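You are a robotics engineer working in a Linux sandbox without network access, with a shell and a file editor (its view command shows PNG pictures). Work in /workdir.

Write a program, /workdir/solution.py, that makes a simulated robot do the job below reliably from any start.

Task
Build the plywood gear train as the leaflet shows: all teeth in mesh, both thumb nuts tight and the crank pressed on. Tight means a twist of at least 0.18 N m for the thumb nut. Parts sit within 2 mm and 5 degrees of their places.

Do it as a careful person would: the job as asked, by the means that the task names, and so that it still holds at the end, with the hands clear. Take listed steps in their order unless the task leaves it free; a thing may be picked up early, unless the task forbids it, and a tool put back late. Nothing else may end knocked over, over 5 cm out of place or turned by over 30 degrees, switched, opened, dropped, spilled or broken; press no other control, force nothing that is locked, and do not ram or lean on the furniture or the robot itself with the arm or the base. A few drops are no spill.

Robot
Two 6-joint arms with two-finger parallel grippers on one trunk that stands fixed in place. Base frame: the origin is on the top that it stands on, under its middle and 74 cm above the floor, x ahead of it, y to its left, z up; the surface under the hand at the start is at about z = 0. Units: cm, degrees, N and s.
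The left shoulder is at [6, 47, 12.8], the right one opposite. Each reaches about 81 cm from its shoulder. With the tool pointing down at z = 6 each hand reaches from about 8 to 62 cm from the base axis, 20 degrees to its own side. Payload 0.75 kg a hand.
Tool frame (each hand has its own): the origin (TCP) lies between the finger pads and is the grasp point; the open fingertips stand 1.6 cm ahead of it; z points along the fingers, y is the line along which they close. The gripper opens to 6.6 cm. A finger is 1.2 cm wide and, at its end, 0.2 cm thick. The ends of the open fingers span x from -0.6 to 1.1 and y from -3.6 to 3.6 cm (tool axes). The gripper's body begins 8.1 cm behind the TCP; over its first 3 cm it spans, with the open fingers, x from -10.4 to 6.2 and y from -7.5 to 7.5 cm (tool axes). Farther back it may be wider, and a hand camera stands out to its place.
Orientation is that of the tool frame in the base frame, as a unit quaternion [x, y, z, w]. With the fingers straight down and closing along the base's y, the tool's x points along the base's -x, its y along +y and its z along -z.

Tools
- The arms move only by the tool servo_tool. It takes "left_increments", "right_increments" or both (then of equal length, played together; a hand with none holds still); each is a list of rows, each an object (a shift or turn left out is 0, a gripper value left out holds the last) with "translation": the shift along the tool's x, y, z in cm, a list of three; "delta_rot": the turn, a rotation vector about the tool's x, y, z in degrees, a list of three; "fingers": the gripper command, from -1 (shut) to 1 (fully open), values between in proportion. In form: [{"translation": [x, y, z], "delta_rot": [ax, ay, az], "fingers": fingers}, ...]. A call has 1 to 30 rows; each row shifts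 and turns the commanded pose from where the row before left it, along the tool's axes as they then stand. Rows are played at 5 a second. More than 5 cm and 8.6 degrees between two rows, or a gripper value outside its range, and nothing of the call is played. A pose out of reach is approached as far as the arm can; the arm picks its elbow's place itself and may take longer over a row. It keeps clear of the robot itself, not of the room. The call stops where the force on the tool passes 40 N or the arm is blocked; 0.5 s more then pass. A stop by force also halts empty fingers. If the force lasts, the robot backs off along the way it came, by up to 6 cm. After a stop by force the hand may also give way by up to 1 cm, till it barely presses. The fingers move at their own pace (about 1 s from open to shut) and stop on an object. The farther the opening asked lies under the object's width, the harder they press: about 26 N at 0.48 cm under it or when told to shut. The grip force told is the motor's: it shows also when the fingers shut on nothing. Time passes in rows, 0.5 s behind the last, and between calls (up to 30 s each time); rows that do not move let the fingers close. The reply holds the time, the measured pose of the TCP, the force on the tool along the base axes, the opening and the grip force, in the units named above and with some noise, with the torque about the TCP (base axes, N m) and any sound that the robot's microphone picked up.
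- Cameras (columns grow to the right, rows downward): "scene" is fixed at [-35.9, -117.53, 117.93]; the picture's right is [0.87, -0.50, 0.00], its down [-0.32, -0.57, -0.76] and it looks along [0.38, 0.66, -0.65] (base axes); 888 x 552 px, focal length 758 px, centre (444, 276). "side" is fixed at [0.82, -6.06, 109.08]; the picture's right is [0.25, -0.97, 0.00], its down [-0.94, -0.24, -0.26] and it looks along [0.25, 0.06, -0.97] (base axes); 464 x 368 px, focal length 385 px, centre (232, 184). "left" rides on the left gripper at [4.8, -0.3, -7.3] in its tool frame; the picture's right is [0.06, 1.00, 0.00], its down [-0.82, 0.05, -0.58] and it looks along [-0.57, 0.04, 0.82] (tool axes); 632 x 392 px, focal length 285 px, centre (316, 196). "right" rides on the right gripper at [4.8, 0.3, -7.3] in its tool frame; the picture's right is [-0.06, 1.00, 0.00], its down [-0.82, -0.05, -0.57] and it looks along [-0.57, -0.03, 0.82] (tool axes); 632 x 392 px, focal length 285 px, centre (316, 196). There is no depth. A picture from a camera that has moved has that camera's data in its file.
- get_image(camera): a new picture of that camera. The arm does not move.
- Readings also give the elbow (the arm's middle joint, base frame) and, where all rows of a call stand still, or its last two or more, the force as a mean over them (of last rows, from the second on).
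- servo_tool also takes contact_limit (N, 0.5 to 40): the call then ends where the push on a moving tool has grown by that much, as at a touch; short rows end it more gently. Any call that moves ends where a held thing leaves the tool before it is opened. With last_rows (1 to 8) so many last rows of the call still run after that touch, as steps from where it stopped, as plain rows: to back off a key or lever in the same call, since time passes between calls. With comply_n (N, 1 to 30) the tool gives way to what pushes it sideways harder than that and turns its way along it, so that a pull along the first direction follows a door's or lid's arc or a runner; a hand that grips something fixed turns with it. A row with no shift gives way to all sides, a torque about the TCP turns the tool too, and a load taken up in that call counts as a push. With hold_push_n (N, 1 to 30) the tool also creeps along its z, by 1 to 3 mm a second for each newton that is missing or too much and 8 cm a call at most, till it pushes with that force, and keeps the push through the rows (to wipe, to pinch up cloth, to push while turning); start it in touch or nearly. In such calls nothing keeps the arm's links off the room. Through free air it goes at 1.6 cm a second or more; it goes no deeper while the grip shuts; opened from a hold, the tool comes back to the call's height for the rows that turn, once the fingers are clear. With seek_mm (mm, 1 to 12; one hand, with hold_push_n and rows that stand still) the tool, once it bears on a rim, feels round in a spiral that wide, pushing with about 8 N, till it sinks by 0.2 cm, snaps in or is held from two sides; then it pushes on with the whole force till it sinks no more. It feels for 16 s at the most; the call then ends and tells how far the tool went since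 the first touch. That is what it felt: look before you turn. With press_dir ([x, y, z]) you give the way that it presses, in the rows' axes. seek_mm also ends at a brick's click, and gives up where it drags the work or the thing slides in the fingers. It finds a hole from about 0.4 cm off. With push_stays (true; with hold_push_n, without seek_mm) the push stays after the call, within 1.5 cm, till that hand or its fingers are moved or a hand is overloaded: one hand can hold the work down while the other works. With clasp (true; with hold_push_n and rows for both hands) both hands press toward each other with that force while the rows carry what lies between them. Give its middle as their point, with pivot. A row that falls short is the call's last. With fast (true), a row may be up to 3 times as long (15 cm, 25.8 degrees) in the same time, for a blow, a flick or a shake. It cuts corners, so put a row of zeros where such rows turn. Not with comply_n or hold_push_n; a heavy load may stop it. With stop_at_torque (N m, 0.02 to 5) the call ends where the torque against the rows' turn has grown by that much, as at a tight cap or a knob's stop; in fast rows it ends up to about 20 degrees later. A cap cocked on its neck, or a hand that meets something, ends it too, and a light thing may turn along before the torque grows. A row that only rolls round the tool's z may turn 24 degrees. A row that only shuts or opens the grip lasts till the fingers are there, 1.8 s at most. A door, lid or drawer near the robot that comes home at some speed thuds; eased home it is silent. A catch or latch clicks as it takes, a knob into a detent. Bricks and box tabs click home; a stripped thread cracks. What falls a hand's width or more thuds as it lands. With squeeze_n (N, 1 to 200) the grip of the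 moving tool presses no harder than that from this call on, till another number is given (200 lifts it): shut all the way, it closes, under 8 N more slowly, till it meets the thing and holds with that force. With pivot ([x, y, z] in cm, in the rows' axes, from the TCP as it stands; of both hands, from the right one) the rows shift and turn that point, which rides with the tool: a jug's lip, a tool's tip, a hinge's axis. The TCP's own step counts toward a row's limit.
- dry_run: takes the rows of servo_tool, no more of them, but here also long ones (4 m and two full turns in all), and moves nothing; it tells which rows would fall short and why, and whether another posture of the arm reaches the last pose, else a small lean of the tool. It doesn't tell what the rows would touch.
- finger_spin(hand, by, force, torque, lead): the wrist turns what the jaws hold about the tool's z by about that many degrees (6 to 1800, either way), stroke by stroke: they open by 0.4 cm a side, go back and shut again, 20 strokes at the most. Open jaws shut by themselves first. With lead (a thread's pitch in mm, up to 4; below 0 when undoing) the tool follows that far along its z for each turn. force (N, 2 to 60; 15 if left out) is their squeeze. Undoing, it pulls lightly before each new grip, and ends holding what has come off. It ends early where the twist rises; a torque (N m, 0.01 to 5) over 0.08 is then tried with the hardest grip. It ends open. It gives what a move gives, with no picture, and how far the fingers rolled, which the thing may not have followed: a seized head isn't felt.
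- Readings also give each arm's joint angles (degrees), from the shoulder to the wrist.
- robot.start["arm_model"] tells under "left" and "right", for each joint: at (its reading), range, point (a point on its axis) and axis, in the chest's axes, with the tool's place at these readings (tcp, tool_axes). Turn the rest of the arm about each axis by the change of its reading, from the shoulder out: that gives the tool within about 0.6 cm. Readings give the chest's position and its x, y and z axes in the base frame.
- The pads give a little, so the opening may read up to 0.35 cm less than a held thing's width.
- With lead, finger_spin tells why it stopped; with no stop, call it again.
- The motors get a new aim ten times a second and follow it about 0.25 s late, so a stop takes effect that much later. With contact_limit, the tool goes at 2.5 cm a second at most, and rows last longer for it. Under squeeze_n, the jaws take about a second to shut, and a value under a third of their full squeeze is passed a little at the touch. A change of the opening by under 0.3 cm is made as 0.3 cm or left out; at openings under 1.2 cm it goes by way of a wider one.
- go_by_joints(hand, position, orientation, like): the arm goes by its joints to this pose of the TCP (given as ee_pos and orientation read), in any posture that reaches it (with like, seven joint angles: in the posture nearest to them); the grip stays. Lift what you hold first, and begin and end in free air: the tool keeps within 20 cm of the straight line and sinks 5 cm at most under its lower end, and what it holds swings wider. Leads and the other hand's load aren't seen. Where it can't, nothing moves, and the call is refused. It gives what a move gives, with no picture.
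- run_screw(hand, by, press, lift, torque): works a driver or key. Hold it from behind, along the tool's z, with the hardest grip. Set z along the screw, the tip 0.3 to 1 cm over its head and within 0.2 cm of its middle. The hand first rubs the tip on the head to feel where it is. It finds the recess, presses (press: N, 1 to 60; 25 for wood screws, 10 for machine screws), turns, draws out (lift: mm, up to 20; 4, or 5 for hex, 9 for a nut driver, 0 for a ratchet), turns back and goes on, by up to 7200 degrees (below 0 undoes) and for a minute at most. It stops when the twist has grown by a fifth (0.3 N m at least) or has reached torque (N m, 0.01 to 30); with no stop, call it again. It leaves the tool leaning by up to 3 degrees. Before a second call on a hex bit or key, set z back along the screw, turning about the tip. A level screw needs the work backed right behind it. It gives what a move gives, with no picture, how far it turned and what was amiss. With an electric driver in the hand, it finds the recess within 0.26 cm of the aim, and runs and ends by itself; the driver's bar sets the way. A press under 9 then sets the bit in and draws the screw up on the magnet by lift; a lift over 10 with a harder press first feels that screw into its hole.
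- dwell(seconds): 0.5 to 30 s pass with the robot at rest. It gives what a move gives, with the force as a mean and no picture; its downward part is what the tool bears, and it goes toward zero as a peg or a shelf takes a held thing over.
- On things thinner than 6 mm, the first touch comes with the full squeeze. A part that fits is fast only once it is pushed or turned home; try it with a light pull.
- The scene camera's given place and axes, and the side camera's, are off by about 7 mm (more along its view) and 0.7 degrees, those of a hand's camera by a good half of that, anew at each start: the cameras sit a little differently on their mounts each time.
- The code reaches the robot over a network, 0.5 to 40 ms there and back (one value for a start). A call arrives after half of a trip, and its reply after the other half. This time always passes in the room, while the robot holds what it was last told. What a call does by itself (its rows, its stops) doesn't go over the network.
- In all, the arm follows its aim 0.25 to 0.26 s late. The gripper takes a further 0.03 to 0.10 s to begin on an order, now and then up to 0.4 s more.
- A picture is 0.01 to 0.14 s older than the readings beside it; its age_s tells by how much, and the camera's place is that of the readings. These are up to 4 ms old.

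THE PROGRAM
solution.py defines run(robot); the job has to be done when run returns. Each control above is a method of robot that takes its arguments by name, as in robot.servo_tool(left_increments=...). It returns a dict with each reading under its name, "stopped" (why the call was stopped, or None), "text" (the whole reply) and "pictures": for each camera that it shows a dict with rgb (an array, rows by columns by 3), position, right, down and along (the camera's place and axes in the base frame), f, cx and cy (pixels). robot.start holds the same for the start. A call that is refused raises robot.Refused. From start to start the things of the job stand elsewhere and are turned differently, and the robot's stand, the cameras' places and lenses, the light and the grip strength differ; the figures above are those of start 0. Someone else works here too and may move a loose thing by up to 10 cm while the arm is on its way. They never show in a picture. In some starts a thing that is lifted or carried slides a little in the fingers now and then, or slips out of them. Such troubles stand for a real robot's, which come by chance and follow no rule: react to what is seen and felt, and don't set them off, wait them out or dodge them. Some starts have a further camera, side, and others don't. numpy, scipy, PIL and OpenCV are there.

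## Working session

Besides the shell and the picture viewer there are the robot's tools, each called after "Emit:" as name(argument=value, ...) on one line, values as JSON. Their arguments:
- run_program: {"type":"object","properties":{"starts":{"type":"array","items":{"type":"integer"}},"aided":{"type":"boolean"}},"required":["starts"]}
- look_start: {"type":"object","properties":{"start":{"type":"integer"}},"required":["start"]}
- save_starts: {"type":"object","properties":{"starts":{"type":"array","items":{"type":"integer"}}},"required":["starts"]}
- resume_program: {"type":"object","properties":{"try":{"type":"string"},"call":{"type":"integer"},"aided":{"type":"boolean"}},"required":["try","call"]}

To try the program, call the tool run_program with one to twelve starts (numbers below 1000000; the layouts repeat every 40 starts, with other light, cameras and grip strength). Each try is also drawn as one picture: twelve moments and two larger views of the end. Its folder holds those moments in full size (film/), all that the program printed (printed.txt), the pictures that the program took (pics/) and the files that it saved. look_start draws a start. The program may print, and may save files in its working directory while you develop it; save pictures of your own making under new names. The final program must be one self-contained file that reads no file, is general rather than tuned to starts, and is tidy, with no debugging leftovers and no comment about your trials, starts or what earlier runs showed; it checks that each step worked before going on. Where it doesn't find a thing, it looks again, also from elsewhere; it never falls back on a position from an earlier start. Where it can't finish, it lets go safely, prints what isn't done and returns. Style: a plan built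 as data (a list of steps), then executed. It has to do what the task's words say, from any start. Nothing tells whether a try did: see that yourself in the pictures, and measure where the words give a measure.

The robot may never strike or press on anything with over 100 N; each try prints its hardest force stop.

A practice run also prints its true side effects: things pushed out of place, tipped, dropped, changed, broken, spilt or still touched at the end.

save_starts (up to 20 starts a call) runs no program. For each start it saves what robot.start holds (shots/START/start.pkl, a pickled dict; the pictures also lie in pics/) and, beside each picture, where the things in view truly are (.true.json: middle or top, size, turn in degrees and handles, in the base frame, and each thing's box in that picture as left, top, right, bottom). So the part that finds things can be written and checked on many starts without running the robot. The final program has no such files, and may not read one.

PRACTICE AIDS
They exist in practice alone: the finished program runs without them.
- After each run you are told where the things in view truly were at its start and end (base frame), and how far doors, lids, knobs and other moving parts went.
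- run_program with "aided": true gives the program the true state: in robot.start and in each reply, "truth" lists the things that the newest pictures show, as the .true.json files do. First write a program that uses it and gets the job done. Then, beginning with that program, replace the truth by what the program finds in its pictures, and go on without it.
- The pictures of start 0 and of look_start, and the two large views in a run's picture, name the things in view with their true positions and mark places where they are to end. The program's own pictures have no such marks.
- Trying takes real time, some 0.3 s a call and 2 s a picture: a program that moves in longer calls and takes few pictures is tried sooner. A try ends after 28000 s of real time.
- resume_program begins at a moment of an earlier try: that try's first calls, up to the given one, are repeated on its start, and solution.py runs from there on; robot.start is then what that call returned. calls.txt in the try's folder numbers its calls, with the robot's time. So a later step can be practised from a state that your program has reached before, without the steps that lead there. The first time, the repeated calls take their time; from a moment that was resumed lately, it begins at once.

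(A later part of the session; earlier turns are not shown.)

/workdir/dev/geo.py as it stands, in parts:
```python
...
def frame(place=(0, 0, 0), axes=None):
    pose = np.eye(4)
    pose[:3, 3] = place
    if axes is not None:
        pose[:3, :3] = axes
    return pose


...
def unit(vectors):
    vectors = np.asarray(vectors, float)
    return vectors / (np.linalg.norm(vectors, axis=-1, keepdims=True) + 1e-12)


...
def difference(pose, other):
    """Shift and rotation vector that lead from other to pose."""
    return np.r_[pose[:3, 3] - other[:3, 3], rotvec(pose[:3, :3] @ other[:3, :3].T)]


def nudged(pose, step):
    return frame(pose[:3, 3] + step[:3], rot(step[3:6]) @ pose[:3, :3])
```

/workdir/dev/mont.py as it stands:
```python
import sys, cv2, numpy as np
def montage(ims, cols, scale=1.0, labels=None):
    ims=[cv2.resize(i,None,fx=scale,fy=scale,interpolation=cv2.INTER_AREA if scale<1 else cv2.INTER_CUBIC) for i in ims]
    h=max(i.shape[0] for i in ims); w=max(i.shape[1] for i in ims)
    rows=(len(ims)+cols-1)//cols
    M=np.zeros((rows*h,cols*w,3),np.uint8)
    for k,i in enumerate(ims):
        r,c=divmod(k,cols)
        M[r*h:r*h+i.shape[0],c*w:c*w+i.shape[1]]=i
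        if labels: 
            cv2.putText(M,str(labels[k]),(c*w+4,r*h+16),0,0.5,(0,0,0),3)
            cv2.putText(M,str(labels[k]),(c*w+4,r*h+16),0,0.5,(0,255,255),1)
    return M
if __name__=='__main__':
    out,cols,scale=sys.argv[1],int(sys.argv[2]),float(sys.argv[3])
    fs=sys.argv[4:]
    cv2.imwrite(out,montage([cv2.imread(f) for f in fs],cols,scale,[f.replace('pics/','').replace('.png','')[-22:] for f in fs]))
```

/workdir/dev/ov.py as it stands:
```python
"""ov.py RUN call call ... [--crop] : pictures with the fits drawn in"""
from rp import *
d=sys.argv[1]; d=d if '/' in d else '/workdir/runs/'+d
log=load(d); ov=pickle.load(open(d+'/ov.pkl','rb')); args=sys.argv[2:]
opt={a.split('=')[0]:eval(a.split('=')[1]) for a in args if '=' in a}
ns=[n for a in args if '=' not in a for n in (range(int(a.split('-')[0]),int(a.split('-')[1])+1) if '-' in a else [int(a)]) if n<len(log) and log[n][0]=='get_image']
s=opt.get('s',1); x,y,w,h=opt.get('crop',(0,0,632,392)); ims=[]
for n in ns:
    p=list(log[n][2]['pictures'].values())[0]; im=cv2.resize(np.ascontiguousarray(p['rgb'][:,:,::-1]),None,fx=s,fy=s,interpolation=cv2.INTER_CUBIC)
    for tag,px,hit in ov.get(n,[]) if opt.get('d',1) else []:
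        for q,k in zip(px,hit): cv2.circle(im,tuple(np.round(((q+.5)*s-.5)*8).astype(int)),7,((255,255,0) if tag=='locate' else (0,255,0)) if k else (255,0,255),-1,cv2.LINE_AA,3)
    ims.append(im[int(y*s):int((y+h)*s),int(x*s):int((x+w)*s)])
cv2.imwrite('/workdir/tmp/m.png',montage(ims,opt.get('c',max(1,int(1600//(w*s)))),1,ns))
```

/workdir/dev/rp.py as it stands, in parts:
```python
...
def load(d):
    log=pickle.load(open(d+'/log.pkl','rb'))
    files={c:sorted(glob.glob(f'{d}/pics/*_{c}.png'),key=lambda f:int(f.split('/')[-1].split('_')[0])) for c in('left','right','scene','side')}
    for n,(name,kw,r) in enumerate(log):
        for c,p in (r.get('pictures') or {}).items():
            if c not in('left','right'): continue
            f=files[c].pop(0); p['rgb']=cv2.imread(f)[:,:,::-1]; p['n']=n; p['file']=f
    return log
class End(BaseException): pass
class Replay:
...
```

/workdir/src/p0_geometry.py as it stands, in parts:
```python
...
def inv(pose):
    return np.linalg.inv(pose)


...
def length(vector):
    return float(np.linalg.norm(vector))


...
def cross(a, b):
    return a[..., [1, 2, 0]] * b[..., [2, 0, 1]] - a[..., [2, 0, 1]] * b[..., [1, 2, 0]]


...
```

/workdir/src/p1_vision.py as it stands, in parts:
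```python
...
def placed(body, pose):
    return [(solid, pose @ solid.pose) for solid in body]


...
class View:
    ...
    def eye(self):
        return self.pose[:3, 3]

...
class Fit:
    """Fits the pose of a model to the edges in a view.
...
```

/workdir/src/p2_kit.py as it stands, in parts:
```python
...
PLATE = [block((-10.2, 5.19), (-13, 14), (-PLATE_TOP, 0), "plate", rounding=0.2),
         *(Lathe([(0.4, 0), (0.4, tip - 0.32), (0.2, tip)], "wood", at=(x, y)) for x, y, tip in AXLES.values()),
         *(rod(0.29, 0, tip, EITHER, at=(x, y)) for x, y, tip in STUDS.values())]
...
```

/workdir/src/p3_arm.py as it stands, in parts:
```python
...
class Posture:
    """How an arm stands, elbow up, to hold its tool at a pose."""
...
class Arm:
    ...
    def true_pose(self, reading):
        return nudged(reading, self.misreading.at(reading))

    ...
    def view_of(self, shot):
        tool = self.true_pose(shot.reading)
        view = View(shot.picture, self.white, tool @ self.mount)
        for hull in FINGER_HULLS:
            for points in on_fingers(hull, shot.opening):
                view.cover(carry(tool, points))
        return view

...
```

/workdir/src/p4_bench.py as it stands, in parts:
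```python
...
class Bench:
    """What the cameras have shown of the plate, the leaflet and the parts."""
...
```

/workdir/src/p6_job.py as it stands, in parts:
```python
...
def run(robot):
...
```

```bash
cd /workdir/dev; python ov.py 050_start231 31-33 s=1 c=2; cd ..; sed -n 1,361p src/p1_vision.py
```

```text
from p0_geometry import *

# ---------------------------------------------------------------- solids

# Ranges of hue (degrees), saturation and value, with the table top as white and value 1.
COLOURS = {
    "plate": ((36, 75), (0.11, 0.36), (0.65, 9)),
    "wood": ((28, 40), (0.36, 0.60), (0.55, 9)),
    "knob": ((26, 44), (0.22, 0.56), (0.55, 9)),
    "bridge": ((30, 46), (0.28, 0.52), (0.95, 9)),
    "burnt": ((15, 38), (0.42, 1.1), (0.08, 0.80)),
    "brown": ((15, 30), (0.48, 0.72), (0.30, 1.6)),
    "orange": ((17, 32), (0.60, 1.1), (0.45, 9)),
    "yellow": ((38, 58), (0.52, 1.1), (0.40, 9)),
    "brass": ((37, 68), (0.44, 1.1), (0.35, 9)),
    "sheen": ((45, 68), (0.28, 1.1), (1.0, 9)),
    "green": ((75, 135), (0.26, 1.1), (0.25, 9)),
    "blue": ((195, 235), (0.35, 1.1), (0.25, 9)),
    "red": ((-12, 12), (0.45, 1.1), (0.35, 9)),
    "black": ((-999, 999), (-1, 0.40), (-1, 0.52)),
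    "table": ((-999, 999), (-1, 0.14), (0.45, 1.5)),
    "paper": ((-999, 999), (-1, 0.12), (1.3, 9)),
}
GLOSSY = ("yellow", "brass")        # colours that turn to a sheen where they catch the light
PALE = (*GLOSSY, "plate", "paper")  # colours that may be overexposed
# Edges that are told by contrast alone: the inner side is the brighter one, or either is.
BRIGHTER, EITHER = "brighter", "either"
EDGE_TYPES = list(COLOURS) + [BRIGHTER, EITHER]


def likeness(hsv, colour):
    """How well white-balanced HSV values suit a colour, from 0 to 1."""
    hue = np.where(hsv[..., 0] > 300, hsv[..., 0] - 360, hsv[..., 0])
    result = 1.0
    for values, (low, high), soft in zip((hue, hsv[..., 1], hsv[..., 2]), COLOURS[colour], (6, 0.1, 0.2)):
        result = result * np.clip(np.minimum(values - low, high - values) / soft + 0.7, 0, 1)
    return result


def slab(values, target, low, high):
    """The stretch of the lines from values to target that lies between low and high."""
    ends = (np.array([[low], [high]]) - values) / (target - values + 1e-9)
    return np.maximum(ends.min(0), 0.0), np.minimum(ends.max(0), 1.0)


def bore_edge(middle, radius):
    out = radial(np.linspace(0, 2 * np.pi, 28, endpoint=False))
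    return middle + radius * out, cross(Z, out), -out, EITHER


class Solid:
    """A piece of a body. For hiding and touching it counts as an upright cylinder, or as its box if it has one.

    Its method edges(eye) yields points, tangents, outward directions and the type of each edge seen from eye."""

    pose, box, radius, span = np.eye(4), None, 0.0, (0.0, 0.0)

    def hides(self, points, eye, margin):
        start, stop = slab(points[:, 2], eye[2], self.span[0] + 0.03, self.span[1] - 0.03)
        if self.box is None:
            ray = (eye - points)[:, :2]
            nearest = np.clip(-np.sum(points[:, :2] * ray, 1) / (np.sum(ray * ray, 1) + 1e-9), start, stop)
            gap = np.linalg.norm(points[:, :2] + nearest[:, None] * ray, axis=1)
            return (start < stop) & (gap < self.radius + margin)
        for k in (0, 1):
            first, last = slab(points[:, k], eye[k], self.box[0, k] - margin, self.box[1, k] + margin)
            start, stop = np.maximum(start, first), np.minimum(stop, last)
        return start < stop

    def room(self, points):
        """How clear of the solid the points are. A hand keeps its height well, so room above counts fourfold."""
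        if self.box is None:
            beside = np.hypot(points[:, 0], points[:, 1]) - self.radius
        else:
            beside = np.maximum(self.box[0] - points[:, :2], points[:, :2] - self.box[1]).max(1)
        return np.maximum(beside, np.maximum(4 * (points[:, 2] - self.span[1]), self.span[0] - points[:, 2]))


class Lathe(Solid):
    """A convex turned solid; its profile lists (radius, height) from the bottom up."""

    def __init__(self, profile, colour, at=(0, 0), bore=0.0, top=None):
        self.profile, self.colour, self.bore, self.top = np.array(profile, float), colour, bore, top
        self.pose = frame((*at, 0))
        self.radius = self.profile[:, 0].max()
        self.span = self.profile[0, 1], self.profile[-1, 1]
        self.points = self.radius * radial(np.radians(np.arange(0, 360, 30)))

    def edges(self, eye):
        rise = np.diff(self.profile, axis=0)
        normals = np.vstack([[0, -1], unit(np.c_[rise[:, 1], -rise[:, 0]]), [0, 1]])
        for i, (radius, height) in enumerate(self.profile):
            out = radial(np.linspace(0, 2 * np.pi, int(16 + 24 * radius), endpoint=False))
            points, along = radius * out + height * Z, cross(Z, out)
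            below, above = (n[0] * out + n[1] * Z for n in normals[i:i + 2])
            sees_below, sees_above = (np.sum(n * (eye - points), 1) > 0 for n in (below, above))
            rim = sees_below != sees_above
            yield points[rim], along[rim], (below + above)[rim], self.colour
            if self.top and i == len(rise):
                crease = sees_below & sees_above
                yield points[crease], along[crease], out[crease], self.top
        distance, bearing = np.hypot(*eye[:2]) + 1e-9, np.arctan2(eye[1], eye[0])
        for (radius, height), (wider, higher), (n_out, n_up) in zip(self.profile, rise, normals[1:]):
            cosine = (radius - n_up * (eye[2] - height) / n_out) / distance
            if abs(cosine) < 1:
                count = max(1, int(higher / 0.16))
                share = ((np.arange(count) + 0.5) / count)[:, None]
                for out in radial(bearing + np.arccos(cosine) * np.array([-1, 1])):
                    along = np.tile(wider * out + higher * Z, (count, 1))
                    yield radius * out + height * Z + share * along, along, np.tile(out, (count, 1)), self.colour
        if self.bore and not self.span[0] < eye[2] < self.span[1]:
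            yield bore_edge((0, 0, self.span[int(eye[2] > self.span[1])]), self.bore)


class Prism(Solid):
    """A flat solid; its outline runs anticlockwise and its bores are (x, y, radius)."""

    def __init__(self, outline, span, colour, side, bores=(), spacing=0.3, crease=None, rounding=0.0):
        outline = np.c_[np.array(outline, float), np.zeros(len(outline))]
        self.span, self.colour, self.side, self.bores = span, colour, side, bores
        self.crease, self.rounding = crease, rounding
        self.radius = np.linalg.norm(outline, axis=1).max()
        if not 0.9 < np.ptp(outline[:, 0]) / np.ptp(outline[:, 1]) < 1.1:
            self.box = np.array([outline.min(0)[:2], outline.max(0)[:2]])
        points, along = [], []
        for a, b in zip(outline, np.roll(outline, -1, axis=0)):
            count = max(1, int(length(b - a) / spacing))
            points += [a + (b - a) * (k + 0.5) / count for k in range(count)]
            along += [unit(b - a)] * count
        self.points, self.along = np.array(points), np.array(along)
        self.out = cross(self.along, Z)

    def edges(self, eye):
        front = np.sum(self.out * (eye - self.points), 1) > 0
        for height, face in zip(self.span, (-Z, Z)):
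            seen = (eye[2] - height) * face[2] > 0
            points, along, out = (values[front != seen] for values in (self.points + height * Z, self.along, self.out))
            if self.rounding:
                normal = unit(cross(along, eye - points))
                normal *= np.sign(np.sum(normal * (out + face), 1))[:, None]
                points = points + self.rounding * (normal - out - face)
            yield points, along, out + face, self.colour if seen else self.side
            if seen:
                yield self.points[front] + height * Z, self.along[front], self.out[front], self.crease
                yield from (bore_edge((x, y, height), radius) for x, y, radius in self.bores)


class Lines(Solid):
    """Bare edges, each given as (start, end, outward direction, number of points)."""

    def __init__(self, lines, colour):
        self.lines, self.colour = lines, colour

    def edges(self, eye):
        for start, end, out, count in self.lines:
            points = np.linspace(start, end, count + 2)[1:-1]
            yield points, np.tile(end - start, (count, 1)), np.tile(out, (count, 1)), self.colour


def placed(body, pose):
    return [(solid, pose @ solid.pose) for solid in body]


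def hidden(points, eye, solids, margin):
    """For each placed solid, which of the points it hides from the eye."""
    backs = [inv(pose) for _, pose in solids]
    return np.array([solid.hides(carry(back, points), carry(back, eye), margin)
                     for (solid, _), back in zip(solids, backs)], bool).reshape(len(solids), len(points))


# ---------------------------------------------------------------- pictures

def balanced(rgb, white):
    """A white-balanced picture. Channels that are overexposed are made up as they are on pale wood."""
    red, green, blue = cv2.split(rgb.astype(np.float32) / np.float32(white))
    lost = np.clip((rgb.astype(np.float32) - 245) / 8, 0, 1)
    green += lost[..., 1] * np.maximum(1.19 * blue - green, 0) * (blue < green)
    red += lost[..., 0] * np.maximum(1.08 * green - red, 0)
    return cv2.GaussianBlur(cv2.merge([red, green, blue]), (0, 0), 0.6)


class View:
    """A white-balanced picture. Its pose places the camera in the frame that the fits use."""

    def __init__(self, picture, white, pose):
        self.rgb, self.ceiling = balanced(picture["rgb"], white), 255 / white[1]
        self.f, self.centre = picture["f"], np.array([picture["cx"], picture["cy"]]) - 0.5
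        self.pose = pose
        self.clear = np.zeros(self.rgb.shape[:2], np.uint8)
        self.clear[2:-2, 2:-2] = 1

    @property
    def eye(self):
        return self.pose[:3, 3]

    def seen_from(self, pose):
        other = copy.copy(self)
        other.pose = pose
        return other

    def pixels(self, points):
        local = carry(inv(self.pose), points)
        return self.centre + self.f * local[..., :2] / np.maximum(local[..., 2:], 0.2)

    def on_level(self, pixel, height):
        ray = self.pose[:3, :3] @ np.r_[(pixel - self.centre) / self.f, 1]
        return self.eye + ray * (height - self.eye[2]) / min(ray[2], -0.05)

    def cover(self, points):
        """Leaves out the part of the picture that the hull of the points takes up."""
        hull = cv2.convexHull(np.round(self.pixels(points)).astype(np.int32))
        cv2.fillConvexPoly(self.clear, hull, 0)
        cv2.polylines(self.clear, [hull], True, 0, 2)

    def shows(self, pixels):
        spots = np.clip(np.round(pixels).astype(int), 0, np.array(self.clear.shape[::-1]) - 1)
        return self.clear[spots[..., 1], spots[..., 0]] > 0

    def colours(self, pixels):
        pixels = np.float32(pixels)
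        return cv2.remap(self.rgb, pixels[..., 0], pixels[..., 1], cv2.INTER_LINEAR, borderMode=cv2.BORDER_REPLICATE)

    def glare(self, rgb, colour):
        """How well values suit a colour that catches the light, from 0 to 1."""
        overexposed = np.clip(15 * rgb[..., 1] / self.ceiling - 13.4, 0, 1) * (colour in PALE)
        sheen = likeness(cv2.cvtColor(rgb, cv2.COLOR_RGB2HSV), "sheen") if colour in GLOSSY else 0
        return np.maximum(overexposed, sheen)

    def vote(self, points, colour):
        """For a grid of points: up to 0.6 where it has the colour, down to -0.4 where not, 0 where unseen."""
        pixels = self.pixels(points)
        rgb = self.colours(pixels)
        like = np.maximum(likeness(cv2.cvtColor(rgb, cv2.COLOR_RGB2HSV), colour), self.glare(rgb, colour))
        return (like - 0.4) * self.shows(pixels)

    def blobs(self, colour):
        """Middle pixel and area of each patch of a colour, without and with the glare that adjoins it."""
        like, found = likeness(cv2.cvtColor(self.rgb, cv2.COLOR_RGB2HSV), colour), {}
        for values in (like, np.maximum(like, self.glare(self.rgb, colour))):
            mask = cv2.morphologyEx(np.uint8(values > 0.5), cv2.MORPH_CLOSE, np.ones((3, 3), np.uint8)) & self.clear
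            mask = cv2.morphologyEx(mask, cv2.MORPH_OPEN, np.ones((2, 2), np.uint8))
            _, _, stats, middles = cv2.connectedComponentsWithStats(mask)
            found.update((tuple(middle), area) for middle, area in zip(middles[1:], stats[1:, 4]) if area > 12)
        return [(np.array(middle) - 0.5, area) for middle, area in found.items()]

    def edge_strength(self, pixels, normals, types, reach):
        """Along each normal: how much each offset looks like an edge of its type, and where that edge is."""
        offsets = np.arange(-reach - 3, reach + 4)
        spots = pixels[:, None] + offsets[None, :, None] * normals[:, None]
        rgb = self.colours(spots)
        hsv, light = cv2.cvtColor(rgb, cv2.COLOR_RGB2HSV), rgb.mean(2)
        slope = np.linalg.norm(rgb[:, 2:] - rgb[:, :-2], axis=2)
        before, peak, after = slope[:, 1:-3], slope[:, 2:-2], slope[:, 3:-1]
        inner, outer = slice(1, -5), slice(5, -1)
        suits = np.ones_like(peak)
        for index in np.unique(types):
            rows, name = types == index, EDGE_TYPES[index]
            if name in COLOURS:
                like = likeness(hsv[rows], name)
                inside = np.max([like[:, inner], like[:, :-6], self.glare(rgb[rows, :-6], name)], axis=0)
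                suits[rows] = inside * (1 - 0.75 * np.minimum(like[:, outer], like[:, 6:]))
            elif name == BRIGHTER:
                suits[rows] = np.clip(4 * (light[rows, inner] / (light[rows, outer] + 0.02) - 1.03), 0, 1)
        contrast = peak / (light[:, 3:-3] + 0.25)
        clear = self.shows(spots)
        strength = suits * contrast / (contrast + 0.15) * (contrast > 0.04) * (clear[:, inner] & clear[:, outer])
        strength *= (peak >= before) & (peak > after) & (peak >= 0.8 * np.maximum(slope[:, :-4], slope[:, 4:]))
        shift = np.clip(0.5 * (after - before) / (2 * peak - before - after + 1e-6), -0.5, 0.5)
        return strength, offsets[3:-3] + shift

    def outline(self, solids, blockers):
        """The visible edge points of placed solids, their outward normals and types, and whose they are."""
        chunks = [np.zeros((0, 11))]
        for owner, (solid, pose) in enumerate(solids):
            for points, along, out, name in solid.edges(carry(inv(pose), self.eye)):
                if name is None:
                    continue
                tags = np.tile([EDGE_TYPES.index(name), owner], (len(points), 1))
                chunks.append(np.hstack([carry(pose, points), along @ pose[:3, :3].T, out @ pose[:3, :3].T, tags]))
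        table = np.vstack(chunks)
        table = table[self.shows(self.pixels(table[:, :3]))]
        starts = table[:, :3] + 0.12 * unit(self.eye - table[:, :3])
        others = table[:, 10] != np.arange(len(solids))[:, None]
        behind = np.vstack([hidden(starts, self.eye, solids, 0.05) & others, hidden(starts, self.eye, blockers, 0.15)])
        table = table[~behind.any(0)]
        normals = unit(cross(table[:, 3:6], table[:, :3] - self.eye))
        normals *= np.sign(np.sum(normals * table[:, 6:9], 1))[:, None]
        return table[:, :3], normals, table[:, 9].astype(int), table[:, 10].astype(int)


class Fit:
    """Fits the pose of a model to the edges in a view.

    The model is a list of (body, pose in the model, spins): a body that spins may turn about its own z.
    slack is how far the guess may be off: three shifts in cm and three turns in degrees.
    support is the share of the visible outline that lies on edges, count the number of its points that do."""

    def __init__(self, view, model, guess, slack, reaches=(12, 6, 3), blockers=()):
        self.view, self.model, self.pose, self.blockers = view, model, guess, blockers
        self.spins, self.covariance = np.zeros(len(model)), np.eye(6)
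        slack = np.r_[slack[:3], np.radians([*slack[3:], *(4 if spins else 0.001 for _, _, spins in model)])]
        for reach in reaches:
            self.improve(guess, slack, reach)

    @property
    def merit(self):
        return self.count * self.support

    def improve(self, guess, slack, reach):
        view = self.view
        poses = [spun(self.pose @ pose, np.degrees(spin)) for (_, pose, _), spin in zip(self.model, self.spins)]
        solids = [item for (body, _, _), pose in zip(self.model, poses) for item in placed(body, pose)]
        points, normals, types, owners = view.outline(solids, self.blockers)
        self.support, self.count = 0.0, 0
        if len(points) < 8:
            return
        owners = np.array([k for k, (body, _, _) in enumerate(self.model) for _ in body])[owners]
        rows, across = np.arange(len(points)), (normals @ view.pose[:3, :3])[:, :2]
        scale = view.f / carry(inv(view.pose), points)[:, 2] / np.linalg.norm(across, axis=1)
        pixels, across = view.pixels(points), unit(across)
        strength, offsets = view.edge_strength(pixels, across, types, reach)
        jacobian, axes = np.zeros((len(points), len(slack))), np.array(poses)[owners]
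        jacobian[:, :3], jacobian[:, 3:6] = normals, cross(points - self.pose[:3, 3], normals)
        jacobian[rows, 6 + owners] = np.sum(cross(axes[:, :3, 2], points - axes[:, :3, 3]) * normals, 1)
        jacobian *= scale[:, None]
        drift, step = np.r_[difference(self.pose, guess), self.spins], np.zeros(len(slack))
        for width in np.geomspace(0.7 * reach, max(0.18 * reach, 0.6), 6):
            votes = strength * np.exp(-0.5 * ((offsets - (jacobian @ step)[:, None]) / width) ** 2)
            best = votes.argmax(1)
            weighted = jacobian.T * votes[rows, best] / max(width, 1.0) ** 2
            information = weighted @ jacobian + np.diag(slack ** -2.0)
            step = np.linalg.solve(information, weighted @ offsets[rows, best] - drift / slack ** 2)
        self.pose, self.spins = nudged(self.pose, step), self.spins + step[6:]
        self.covariance = np.linalg.inv(information)[:6, :6]
        hits = (strength[rows, best] > 0.12) & (np.abs(offsets[rows, best] - jacobian @ step) < 1.2)
        self.count, self.support = int(hits.sum()), float(hits.mean())
        self.debug = pixels + across * (jacobian @ step)[:, None], hits  # DEV


def fit_body(view, body, guess, slack, reaches=(12, 6, 3), blockers=()):
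    return Fit(view, [(body, np.eye(4), False)], guess, slack, reaches, blockers)


def find_patch(views, colour, level, depth, width, but=()):
    """The level rectangle that best covers a colour and has none of it just before it, or None.

    What lies near the placed solids of but is left out."""
    along, across = np.meshgrid(np.arange(0, 66, 0.5), np.arange(-55, 55, 0.5), indexing="ij")
    grid = np.stack([along, across, np.full_like(along, level)], -1)
    rows, columns = int(2 * depth), int(2 * width)
    kernel = np.vstack([-np.ones((6, columns)), np.ones((rows, columns)), np.zeros((6, columns))])
    best, found = 0.15 * rows * columns, None
    for yaw in range(-21, 22, 3):
        points = grid @ turn(Z, yaw).T
        votes = np.float32(np.clip(sum(view.vote(points, colour) for view in views), -0.5, 1))
        for solid, pose in but:
            votes[solid.room(carry(inv(pose), points.reshape(-1, 3))).reshape(votes.shape) < 4] = -0.5
        scores = cv2.filter2D(votes, -1, kernel, borderType=cv2.BORDER_CONSTANT)
        if scores.max() > best:
            best, found = scores.max(), frame(points.reshape(-1, 3)[scores.argmax()], turn(Z, yaw))
    return found
```

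View /workdir/tmp/m.png

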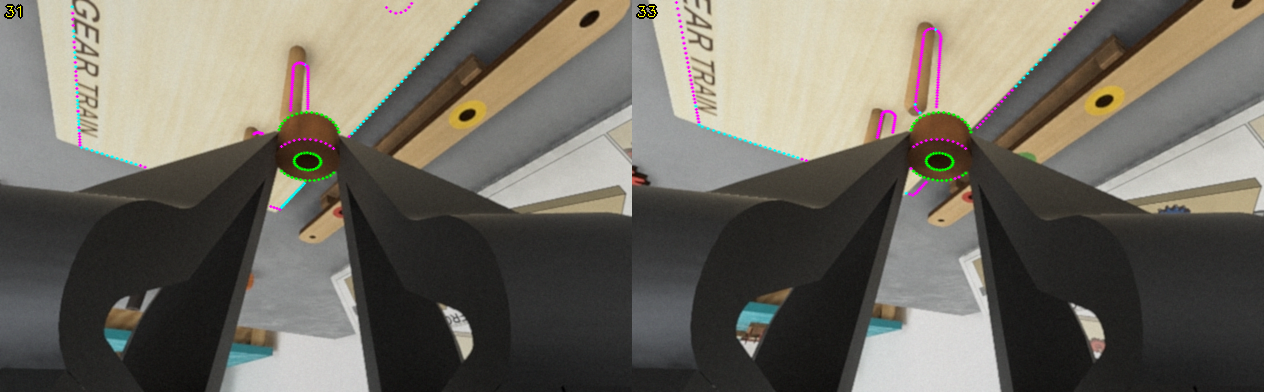

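```bash
cd /workdir; cat dev/rs.py; cat dev/rp.py | head -50; python - <<'E'
import pickle,glob,numpy as np
for d in sorted(glob.glob('runs/0[45][08]_start*')):
    try: ov=pickle.load(open(d+'/ov.pkl','rb'))
    except Exception: continue
    bad=[(c,len(h),round(h.mean(),2)) for c,items in ov.items() for t,p,h in items if t=='locate' and len(h)>=90 and h.mean()<0.62]
    n=sum(t=='locate' for c,items in ov.items() for t,p,h in items)
    print(d[5:],n,len(bad),' '.join(f'{c}:{l}:{s}' for c,l,s in bad[:9]))
E
```

```text
"""replays the start of a logged run through the current code as a smoke test"""
from rp import *
import p6_job as J
J.LOGS[:]=[lambda *a:print(*a) if a[0] in('survey','transfer') or 'refit' in str(a[0]) else 0]
r=Replay('/workdir/runs/'+sys.argv[1])
try: J.run(r)
except End as e: print('end',e)
import sys,pickle,glob,cv2,numpy as np
sys.path.insert(0,'/workdir/src'); sys.path.insert(0,'/workdir/dev')
from mont import montage
np.set_printoptions(precision=2,suppress=True,linewidth=200)
def load(d):
    log=pickle.load(open(d+'/log.pkl','rb'))
    files={c:sorted(glob.glob(f'{d}/pics/*_{c}.png'),key=lambda f:int(f.split('/')[-1].split('_')[0])) for c in('left','right','scene','side')}
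    for n,(name,kw,r) in enumerate(log):
        for c,p in (r.get('pictures') or {}).items():
            if c not in('left','right'): continue
            f=files[c].pop(0); p['rgb']=cv2.imread(f)[:,:,::-1]; p['n']=n; p['file']=f
    return log
class End(BaseException): pass
class Replay:
    class Refused(Exception): pass
    def __init__(s,d): s.log=load(d); s.start=s.log[0][2]; s.n=0
    def __getattr__(s,name):
        def call(**kw):
            s.n+=1
            if s.n>=len(s.log) or s.log[s.n][0]!=name: raise End(s.n)
            r=s.log[s.n][2]
            if 'refused' in r: raise s.Refused(r['refused'])
            return r
        return call
def draw(view,fits,s=2,gamma=0.8,crop=None):
    im=(np.clip(view.rgb[:,:,::-1]*0.48,0,1)**gamma*255).astype(np.uint8)
    im[view.clear==0]=im[view.clear==0]//2+np.uint8([50,0,0])
    im=cv2.resize(im,None,fx=s,fy=s,interpolation=cv2.INTER_CUBIC)
    for f in fits:
        if not hasattr(f,'debug'): continue
        for p,h in zip(*f.debug):
            cv2.circle(im,tuple(np.round(((p+.5)*s-.5)*8).astype(int)),8,(0,255,0) if h else (255,0,255),-1,cv2.LINE_AA,3)
    if crop is not None:
        x,y,w,h=crop; x=int(np.clip(x-w/2,0,632-w));y=int(np.clip(y-h/2,0,392-h)); im=im[int(y*s):int((y+h)*s),int(x*s):int((x+w)*s)]
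    return im
LAY=pickle.load(open('/workdir/dev/layouts.pkl','rb'))
NAME={'black pillar':'pillar','gear bridge':'bridge','orange crank':'crank'}
048_start117 88 4 97:133:0.08 166:647:0.58 194:339:0.6 233:766:0.48
048_start120 83 2 250:583:0.55 373:216:0.6
048_start143 93 1 252:726:0.54
048_start151 104 12 31:202:0.37 33:256:0.44 39:216:0.23 42:249:0.15 44:248:0.17 50:246:0.21 52:239:0.19 57:319:0.19 182:154:0.57
048_start166 79 3 47:122:0.44 162:660:0.59 239:859:0.51
048_start175 82 1 263:618:0.54
048_start179 78 2 227:867:0.55 337:226:0.58
048_start183 85 2 164:612:0.6 267:760:0.53
048_start188 93 2 194:140:0.61 264:697:0.5
048_start218 94 2 280:715:0.46 400:207:0.57
048_start224 83 2 91:134:0.62 226:737:0.48
048_start34 87 1 257:749:0.47
050_start226 79 2 171:642:0.62 247:793:0.49
050_start227 98 2 131:101:0.3 284:606:0.51
050_start228 85 1 236:795:0.51
050_start229 88 4 24:187:0.5 45:203:0.4 241:726:0.48 428:101:0.55
050_start230 91 3 190:593:0.62 209:158:0.59 250:991:0.44
050_start231 122 32 31:169:0.44 33:198:0.18 38:182:0.15 41:236:0.17 43:227:0.18 47:221:0.2 49:217:0.19 52:155:0.39 54:183:0.18
050_start232 91 5 122:101:0.56 164:652:0.58 228:757:0.45 245:109:0.6 390:136:0.38
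050_start233 102 1 347:738:0.47
050_start234 94 1 259:730:0.45
050_start235 88 4 24:157:0.48 26:445:0.36 165:586:0.6 231:741:0.45
050_start236 85 2 202:125:0.57 243:724:0.45
050_start237 87 2 174:616:0.62 241:768:0.49
```

```bash
cd /workdir/dev; cat > lw.py <<'E'
"""lw.py RUN_startS [maxcall]: replays a run; where locate fits badly, tries wider searches"""
from rp import *
import p6_job as J, time
from p6_job import *
plain=Bench.locate
MAX=int(sys.argv[2]) if len(sys.argv)>2 else 9999
def locate(self, arm, shot):
    if r.n>MAX: raise End(r.n)
    view, tool = arm.view_of(shot), arm.true_pose(shot.reading)
    tip, held = frame(tool[:3, 3]), placed(arm.held.kind.body, tool @ arm.hold) if arm.held else []
    model = [(PLATE, inv(tip) @ self.plate, False)]
    model += [(part.kind.body, inv(tip) @ part.pose, 0 < part.kind.period < 360) for part in self.mounted]
    fit = Fit(view, model, tip, [0.4, 0.4, 0.4, 1, 1, 1], (14, 7, 3), held)
    if fit.support<0.7 and hasattr(fit,'debug') and len(fit.debug[1])>60:
        f=lambda q:f'{q.count}/{q.support:.2f} '+str((difference(tip,q.pose)*[1,1,1,57,57,57]).round(1)).replace('  ',' ')
        t=time.time()
        a=Fit(view, model, tip, [0.7, 0.7, 0.5, 2, 2, 2], (40, 24, 12, 6, 3), held)
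        ms=[Fit(view, model, nudged(tip,np.r_[x,y,0,0,0,0]), [0.5, 0.5, 0.4, 1.5, 1.5, 2.5], (24, 12, 6, 3), held) for x,y in((.7,0),(-.7,0),(0,.7),(0,-.7))]
        m=max(ms,key=lambda q:q.merit)
        print(shot.picture['n'],arm.side[0],f(fit),'|',f(a),'|',f(m),round(time.time()-t,1),flush=True)
    return plain(self,arm,shot)
Bench.locate=locate
r=Replay('/workdir/runs/'+sys.argv[1])
try: J.run(r)
except End as e: print('end',e)
E
python lw.py 050_start231 70; python lw.py 048_start151 64;
```

```text
31 l 75/0.44 [-0.3 1.7 1.2 -0.2 -1.6 2.7] | 178/0.99 [ 0.7 0.4 -0. -0.2 0.2 2.8] | 178/0.99 [ 0.7 0.4 -0. -0.2 0.2 2.8] 0.1
33 l 36/0.18 [ 0.3 0.8 0.7 0.7 -0.1 1.3] | 201/0.99 [ 0.8 0.5 -0. -0.1 0.3 3.4] | 202/0.99 [ 0.8 0.5 -0. -0.1 0.4 3.5] 0.1
38 l 28/0.15 [ 0.2 0.6 0.6 0.4 -0.7 0.7] | 184/0.98 [ 0.8 0.5 -0. -0.1 0.3 3.5] | 184/0.98 [ 0.8 0.5 -0. -0.1 0.3 3.6] 0.1
41 l 39/0.17 [-0.3 -0. -0.1 0.3 0.7 0.5] | 230/0.93 [0.8 0.4 0.2 0.1 0.4 2.7] | 231/0.93 [0.8 0.4 0.2 0.1 0.4 2.7] 0.1
43 l 40/0.18 [-0.3 0. -0.1 0.3 0.7 0.4] | 207/0.91 [0.8 0.4 0.2 0.1 0.4 3. ] | 208/0.91 [0.8 0.4 0.2 0.1 0.4 3. ] 0.1
47 l 44/0.20 [-0.1 0.1 0.1 0.6 0.7 0.6] | 198/0.91 [0.9 0.4 0.2 0.2 0.3 3.2] | 198/0.91 [0.9 0.4 0.2 0.2 0.3 3.2] 0.1
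49 l 41/0.19 [0.1 0.3 0.2 0.7 1. 0.9] | 203/0.92 [0.9 0.4 0.2 0.2 0.3 3.5] | 203/0.92 [0.9 0.4 0.2 0.2 0.3 3.5] 0.1
52 l 60/0.39 [ 0.3 0.5 0.8 -1.8 0.7 2.4] | 146/0.98 [ 0.8 0.5 -0. -0.2 0.2 3.5] | 146/0.98 [ 0.8 0.5 -0. -0.2 0.2 3.5] 0.1
54 l 33/0.18 [ 0.2 0.6 0.6 0.3 -0.7 0.9] | 188/0.99 [ 0.8 0.5 -0. -0.3 0.3 3.6] | 188/0.99 [ 0.8 0.5 -0. -0.3 0.3 3.6] 0.1
58 l 33/0.19 [0.3 0.5 0.6 1.2 0.1 0.5] | 177/0.98 [ 0.9 0.5 -0. -0.3 0.1 3.8] | 177/0.99 [ 0.9 0.5 -0. -0.3 0.1 3.8] 0.1
60 l 30/0.17 [ 0.3 0.5 0.6 0.5 -0.  0. ] | 176/0.99 [ 0.9 0.5 0. -0.3 0.2 3.8] | 178/0.98 [ 0.9 0.5 0. -0.3 0.2 3.9] 0.1
63 l 69/0.42 [ 0.4 0.7 0.8 -1.9 1.1 2.3] | 92/0.55 [ 0.8 1.  0. -4.1 0.7 0.7] | 151/0.99 [ 0.8 0.5 -0. -0.2 0.3 3.6] 0.1
65 l 33/0.18 [0.3 0.5 0.6 0.8 0.2 0.2] | 185/0.99 [ 0.9 0.5 -0. -0.4 0.2 3.8] | 185/0.99 [ 0.9 0.5 -0. -0.4 0.2 3.8] 0.1
70 l 32/0.17 [ 0.4 0.5 0.6 0.9 0.4 -0.4] | 177/0.98 [ 1.  0.5 0. -0.3 0.2 4.1] | 177/0.98 [ 1.  0.5 0. -0.3 0.2 4.1] 0.1
end 72
31 l 74/0.37 [0. 0.3 0.3 1.1 0.2 1. ] | 199/0.97 [ 0.6 0.4 -0.1 -0.1 -0.1 3. ] | 199/0.97 [ 0.6 0.4 -0.1 -0.1 -0.1 3. ] 0.1
33 l 112/0.44 [ 0.6 0.8 0.4 0.8 2. -0.1] | 250/0.98 [ 0.7 0.4 -0.1 -0.2 -0.  3.3] | 250/0.98 [ 0.7 0.4 -0.1 -0.2 -0.  3.3] 0.1
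39 l 49/0.23 [0.2 0.5 0.4 1.4 0.6 1.3] | 209/0.98 [ 0.7 0.4 -0.1 -0. -0.  3.7] | 209/0.98 [ 0.7 0.4 -0.1 -0. -0.  3.7] 0.1
42 l 37/0.15 [-0.2 -0.  0.1 0.7 0.8 1.6] | 142/0.57 [ 0.8 0.7 0.3 -1.9 0.9 2.6] | 154/0.63 [ 0.8 0.3 0.2 -0.1 0.2 2.9] 0.1
44 l 43/0.17 [0. 0.3 0.1 0.4 1. 0.8] | 152/0.63 [0.8 0.3 0.2 0.3 0.3 3.3] | 117/0.48 [ 1.  0.9 0.8 -0.8 3.  2.8] 0.1
50 l 51/0.21 [ 0.3 0.1 0.1 0.9 0.5 -0.5] | 132/0.49 [ 0.9 0.2 0.2 1.  0.3 -4. ] | 131/0.49 [ 0.9 0.2 0.2 1.  0.3 -4. ] 0.1
52 l 46/0.19 [ 0.1 0.6 0.2 0.2 -0. -1.2] | 111/0.91 [1. 0.4 0.2 0.4 0.3 4.1] | 111/0.90 [1. 0.4 0.2 0.4 0.3 4.1] 0.1
end 55
```

```bash
cd /workdir/dev; for s in 229 235 232 230; do echo == $s; timeout 280 python lw.py 050_start$s 260 | cut -c1-170; done
```

```text
== 229
22 l 68/0.63 [0.4 0.3 0.1 1. 0.3 0.7] | 60/0.56 [ 0.  0.3 -0.4 1. -0.8 0.5] | 70/0.65 [0.7 0.2 0. 1.2 0.6 0.6] 0.1
24 l 93/0.50 [-0.5 0.6 -0.1 1.4 0.5 -2.6] | 204/0.90 [-0.2 -0. -0.3 -0.7 0.7 -4.8] | 204/0.91 [-0.2 -0. -0.3 -0.7 0.7 -4.8] 0.2
26 l 7/0.11 [ 0.3 0.2 0. -0.1 0.1 0.3] | 69/0.91 [-0.7 -0.  0.1 -0.9 2. -5.4] | 69/0.91 [-0.7 -0.  0.1 -1.  1.9 -5.5] 0.1
45 l 81/0.40 [ 0.3 0.3 -0.3 0.6 1.4 -2. ] | 262/0.88 [-0.2 0.2 0.1 -0.7 0.7 -3.4] | 263/0.89 [-0.2 0.2 0.1 -0.7 0.8 -3.4] 0.2
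134 l 385/0.68 [-0. -0. -0.  0.1 0.1 0. ] | 383/0.68 [-0. -0. -0.  0.1 0.1 0. ] | 384/0.68 [-0. -0. -0.  0.1 0.1 0. ] 0.3
161 r 356/0.63 [-0.  0.  0.  0. -0.1 -0.1] | 356/0.63 [-0.  0.  0.  0. -0.1 -0.1] | 358/0.63 [-0.  0.  0.  0. -0.1 -0.1] 0.3
241 r 345/0.48 [0. 0. 0. 0. 0.1 0. ] | 345/0.48 [0. 0. 0. 0. 0.1 0. ] | 345/0.48 [ 0. 0. 0. -0. 0. 0.] 0.3
end 264
== 235
24 l 75/0.48 [ 0.  0.3 0.4 -0.  0.3 0.9] | 106/0.89 [ 0.3 0.2 -0.1 0.5 -0.2 2.5] | 106/0.89 [ 0.3 0.2 -0.1 0.5 -0.2 2.5] 0.1
26 l 159/0.36 [ 0.5 0.8 -0.3 -2.4 -1. -3.2] | 202/0.47 [ 1.7 0.7 -0.9 -3.9 -0.8 -6.5] | 244/0.93 [ 0.4 0.3 -0.1 0.4 -0.2 2.8] 0.1
143 l 331/0.66 [-0.1 0.1 -0.2 0.2 0.2 -0.2] | 330/0.66 [-0.1 0.1 -0.2 0.2 0.2 -0.2] | 330/0.66 [-0.1 0.1 -0.2 0.2 0.2 -0.2] 0.2
165 r 349/0.60 [-0.  0. -0. -0.1 -0.  0. ] | 348/0.59 [-0.  0. -0. -0.1 -0.  0. ] | 350/0.60 [-0.  0. -0. -0.1 -0.  0. ] 0.4
186 r 120/0.67 [ 0.  0.1 0. -0.3 0.1 -0.1] | 119/0.66 [ 0.  0.1 0. -0.3 0.2 -0.2] | 89/0.57 [ 1.2 0.5 -1.5 1.6 1.5 0.6] 0.3
190 r 2/0.03 [ 0. -0.  0. -0.2 -0.1 0.1] | 3/0.04 [-0.  0.  0.1 0.3 -0.2 0.7] | 3/0.05 [0.7 0. 0.1 1.1 0. 0. ] 0.3
212 r 36/0.42 [ 0.  0.1 -0. -0.  0.2 0.9] | 37/0.43 [ 0.  0.1 -0. -0.  0.2 0.9] | 38/0.44 [ 0.  0.1 0. -0.1 0.1 1. ] 0.3
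231 r 337/0.45 [-0.  0. -0. -0.1 0. -0.1] | 340/0.46 [-0.  0. -0. -0.1 0. -0.1] | 341/0.46 [-0.  0. -0. -0.1 0. -0.1] 0.5
233 r 223/0.63 [-0. -0.3 0.2 0.1 -0.  0.2] | 220/0.62 [-0.1 -0.3 0.2 0.  0.1 0.2] | 225/0.64 [-0.1 -0.4 0.2 0.1 0.1 0.2] 0.3
end 263
== 232
122 l 57/0.56 [0. 0.1 0.1 0.2 0.2 0.3] | 58/0.57 [-0.  0.1 0.1 0.4 0.2 0.4] | 58/0.58 [-0. -0.  0.1 0.3 -0.1 0.5] 0.2
140 l 437/0.70 [ 0.  0. -0. -0.1 0.1 -0.2] | 437/0.70 [ 0.  0. -0. -0.1 0.1 -0.2] | 437/0.70 [ 0.  0. -0. -0.1 0.1 -0.2] 0.2
164 r 379/0.58 [ 0. -0. 0. -0. -0. 0.] | 378/0.58 [ 0. -0. 0. -0. -0. 0.] | 381/0.59 [ 0. -0. 0. -0. 0. 0.] 0.2
228 r 339/0.45 [ 0. -0. -0.  0.1 -0.  0. ] | 340/0.45 [ 0. -0. -0.  0.1 -0.  0. ] | 343/0.45 [ 0. -0. -0.  0.1 -0.  0. ] 0.3
230 r 376/0.67 [-0.1 -0.1 0.2 -0.4 0.1 -0.5] | 375/0.67 [-0.1 -0.1 0.2 -0.5 0.1 -0.6] | 379/0.68 [-0.1 -0.1 0.2 -0.4 0.1 -0.5] 0.5
245 l 65/0.60 [-0.1 0.1 0.1 0.2 0.1 -0.1] | 64/0.60 [-0.1 0.1 0.1 0.3 0. -0.2] | 67/0.63 [-0.1 -0.1 0.1 0.1 0.  0.6] 0.4
end 263
== 230
165 l 311/0.67 [-0.  0. -0.1 -0.1 -0. -0.2] | 311/0.67 [-0.  0. -0.1 -0.1 -0. -0.2] | 312/0.67 [-0.  0. -0.1 -0.1 -0. -0.2] 0.2
190 r 365/0.62 [ 0. -0. -0.  0.1 -0. -0.1] | 366/0.62 [ 0. -0. -0.  0.1 -0. -0.1] | 366/0.62 [ 0. -0. -0.  0.1 -0. -0.1] 0.2
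209 r 94/0.59 [ 0.  0.2 -0.1 -0.4 -0.1 -0.1] | 94/0.61 [ 0.1 0.2 -0.2 -0.5 -0.1 -0.1] | 84/0.64 [ 1.2 0.6 -1.8 1.3 0.9 0.4] 0.2
250 r 439/0.44 [ 0.  0. -0.  0.1 0. -0. ] | 447/0.45 [ 0.  0. -0.  0.1 0. -0. ] | 448/0.45 [ 0.  0. -0.  0.1 0. -0.1] 0.3
end 265
```

```bash
cd /workdir/dev; cat > yr.py <<'E'
from rp import *
from p3_arm import *
import matplotlib; 
E
python -c "import matplotlib" 2>&1; cat > yr.py <<'E'
from rp import *
from p3_arm import *
ims=[]
for s in (226,227,229,231,235,237):
    st=pickle.load(open(f'/workdir/runs/050_start{s}/states.pkl','rb'))
    for k in (0,1):
        S={}
        for c,b in st.items():
            for (basis,spot),err,noise in pickle.loads(b)['arms'][k]['mis']['samples']:
                S[tuple(spot.round(4))]=(basis,spot,err,c)
        im=np.full((200,400,3),255,np.uint8)
        for d in range(-6,7,2): cv2.line(im,(0,100-d*15),(400,100-d*15),(200,200,200) if d else (0,0,0))
        cv2.line(im,(200,0),(200,200),(200,200,200))
        for basis,spot,err,c in S.values():
            ax=spot[3:6]*0.6; yaw=np.degrees(err[3:]@ax); roll=spot[6]*200
            cv2.circle(im,(int(200+roll),int(100-yaw*15)),2,(0,0,255) if c<35 else (255,0,0),-1)
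        cv2.putText(im,f'{s} {"LR"[k]}',(2,12),0,.45,(0,0,0)); ims.append(im)
cv2.imwrite('/workdir/tmp/m.png',np.vstack([np.hstack(ims[i:i+4]) for i in range(0,12,4)]))
E
python yr.py
```

```text
Traceback (most recent call last):
  File "<string>", line 1, in <module>
    import matplotlib
ModuleNotFoundError: No module named 'matplotlib'
```

View /workdir/tmp/m.png

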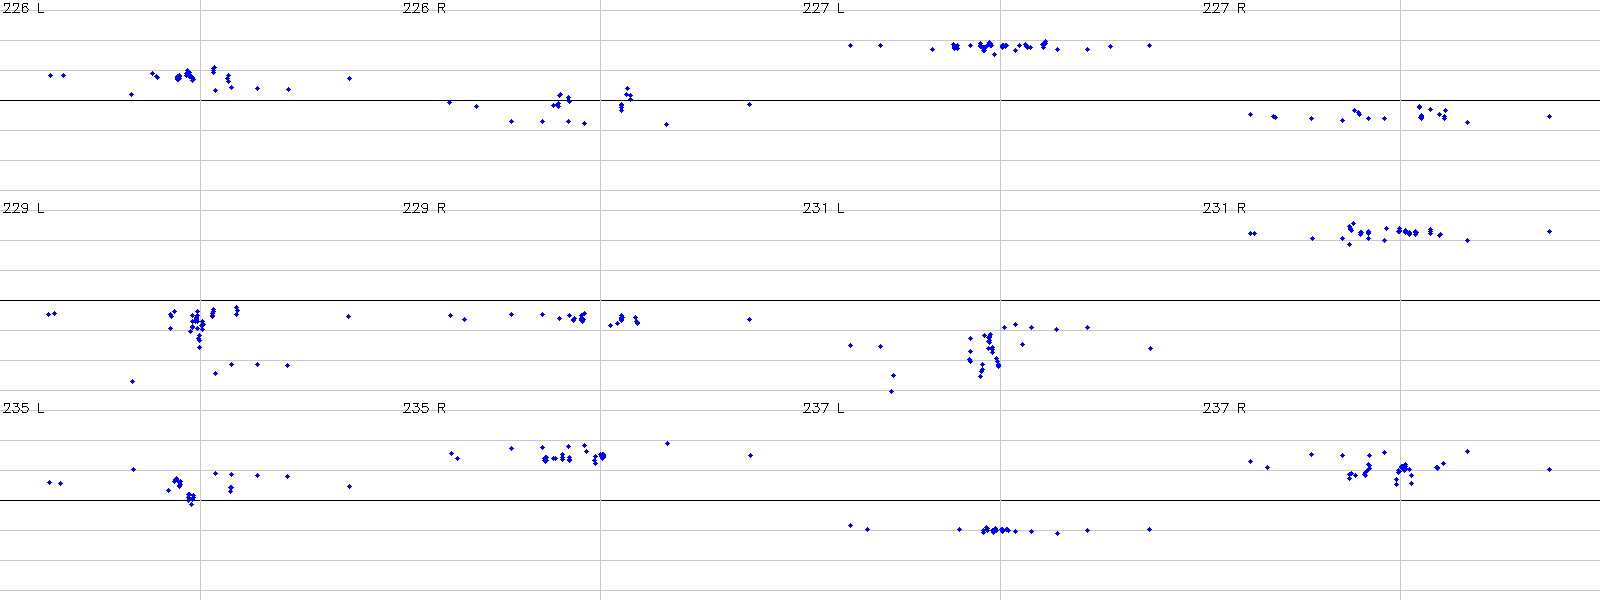

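```bash
cd /workdir/dev; cat > gp.py <<'E'
from rp import *
from p3_arm import *
import os
if not os.path.exists('gp.pkl'):
    D=[]
    for d in sorted(glob.glob('/workdir/runs/0[45][0348]_start*')):
        if not os.path.exists(d+'/states.pkl'): continue
        st=pickle.load(open(d+'/states.pkl','rb'))
        for k in (0,1):
            S={}
            for c in sorted(st):
                for (basis,spot),err,noise in pickle.loads(st[c])['arms'][k]['mis']['samples']:
                    S.setdefault(tuple(spot.round(5))+tuple(err.round(6)),(basis,spot,err,noise,c))
            D.append((d[-12:],k,list(S.values())))
    pickle.dump(D,open('gp.pkl','wb'))
D=pickle.load(open('gp.pkl','rb'))
def post(k,spot):
    z=unit(spot[3:6]); x=unit(cross(Y+0.01*X,z)); pose=frame(spot[:3]*25,np.array([x,cross(z,x),z]).T)
    return Posture(np.array([6,47*(1-2*k),12.8]),pose),pose
D=[(n,k,[(b,s,e,no,c,post(k,s)[0]) for b,s,e,no,c in S]) for n,k,S in D]
def evaluate(extra,local=(0.2,0.6),scale=(1,1,1)):
    out=[]
    L=np.diag(np.r_[[local[0]]*3,np.radians([local[1]]*3)]**2)
    for n,k,S in D:
        B=np.vstack([np.hstack([b,extra(P)]) for b,s,e,no,c,P in S]); sp=np.array([s[1] for s in S])*np.r_[[scale[0]]*3,[scale[1]]*3,scale[2]]
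        K=B@B.T+np.kron(np.exp(-.5*((sp[:,None]-sp)**2).sum(2)),L)+block_diag(*[s[3] for s in S])
        e=np.concatenate([s[2] for s in S]); C=np.linalg.cholesky(K); w=np.linalg.solve(C,e)
        nll=.5*w@w+np.log(np.diag(C)).sum()
        first=min(s[4] for s in S); n0=sum(s[4]==first for s in S)
        for i in range(n0,len(S)):
            sl=slice(6*i,6*i+6); r=C[sl,sl]@w[sl]
            out.append((length(r[:3]),np.degrees(length(r[3:])),nll/(len(S)-n0),i-n0))
    o=np.array(out); f=o[o[:,3]<3]
    return 'nll %.3f  cm rms %.3f p99 %.2f max %.2f | deg rms %.3f p99 %.2f max %.2f | first: %.3f %.3f'%(o[:,2].mean(),np.sqrt((o[:,0]**2).mean()),np.percentile(o[:,0],99),o[:,0].max(),np.sqrt((o[:,1]**2).mean()),np.percentile(o[:,1],99),o[:,1].max(),np.sqrt((f[:,0]**2).mean()),np.sqrt((f[:,1]**2).mean()))
R=np.diag([0,0,0,1,1,1.]); T=np.eye(6)-R; r=np.radians
if __name__=='__main__':
    print(len(D),sum(len(S) for _,_,S in D))
    print('now ',evaluate(lambda P:np.zeros((6,0))))
    for j in range(5):
        print('J',j,evaluate(lambda P:P.jacobian[:,j:j+1]*r(1.5)))
        print('R',j,evaluate(lambda P:R@P.jacobian[:,j:j+1]*r(2)))
E
python gp.py
```

```text
96 4162
now  nll -28.363  cm rms 0.105 p99 0.34 max 0.82 | deg rms 0.436 p99 1.52 max 3.23 | first: 0.162 0.740
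J 0 nll -28.368  cm rms 0.102 p99 0.33 max 0.74 | deg rms 0.433 p99 1.53 max 3.20 | first: 0.145 0.734
R 0 nll -28.348  cm rms 0.106 p99 0.33 max 0.82 | deg rms 0.435 p99 1.53 max 3.18 | first: 0.163 0.737
J 1 nll -28.320  cm rms 0.108 p99 0.37 max 0.87 | deg rms 0.435 p99 1.51 max 3.30 | first: 0.183 0.738
R 1 nll -28.363  cm rms 0.106 p99 0.34 max 0.82 | deg rms 0.435 p99 1.49 max 3.18 | first: 0.162 0.738
J 2 nll -28.327  cm rms 0.108 p99 0.35 max 0.88 | deg rms 0.436 p99 1.53 max 3.16 | first: 0.178 0.743
R 2 nll -28.363  cm rms 0.106 p99 0.34 max 0.82 | deg rms 0.435 p99 1.49 max 3.18 | first: 0.162 0.738
J 3 nll -28.660  cm rms 0.101 p99 0.32 max 0.74 | deg rms 0.318 p99 1.04 max 2.26 | first: 0.153 0.448
R 3 nll -28.600  cm rms 0.106 p99 0.36 max 0.81 | deg rms 0.316 p99 1.02 max 2.19 | first: 0.165 0.444
J 4 nll -28.366  cm rms 0.105 p99 0.33 max 0.89 | deg rms 0.437 p99 1.54 max 3.25 | first: 0.164 0.742
R 4 nll -28.359  cm rms 0.105 p99 0.34 max 0.82 | deg rms 0.436 p99 1.52 max 3.23 | first: 0.162 0.740
```

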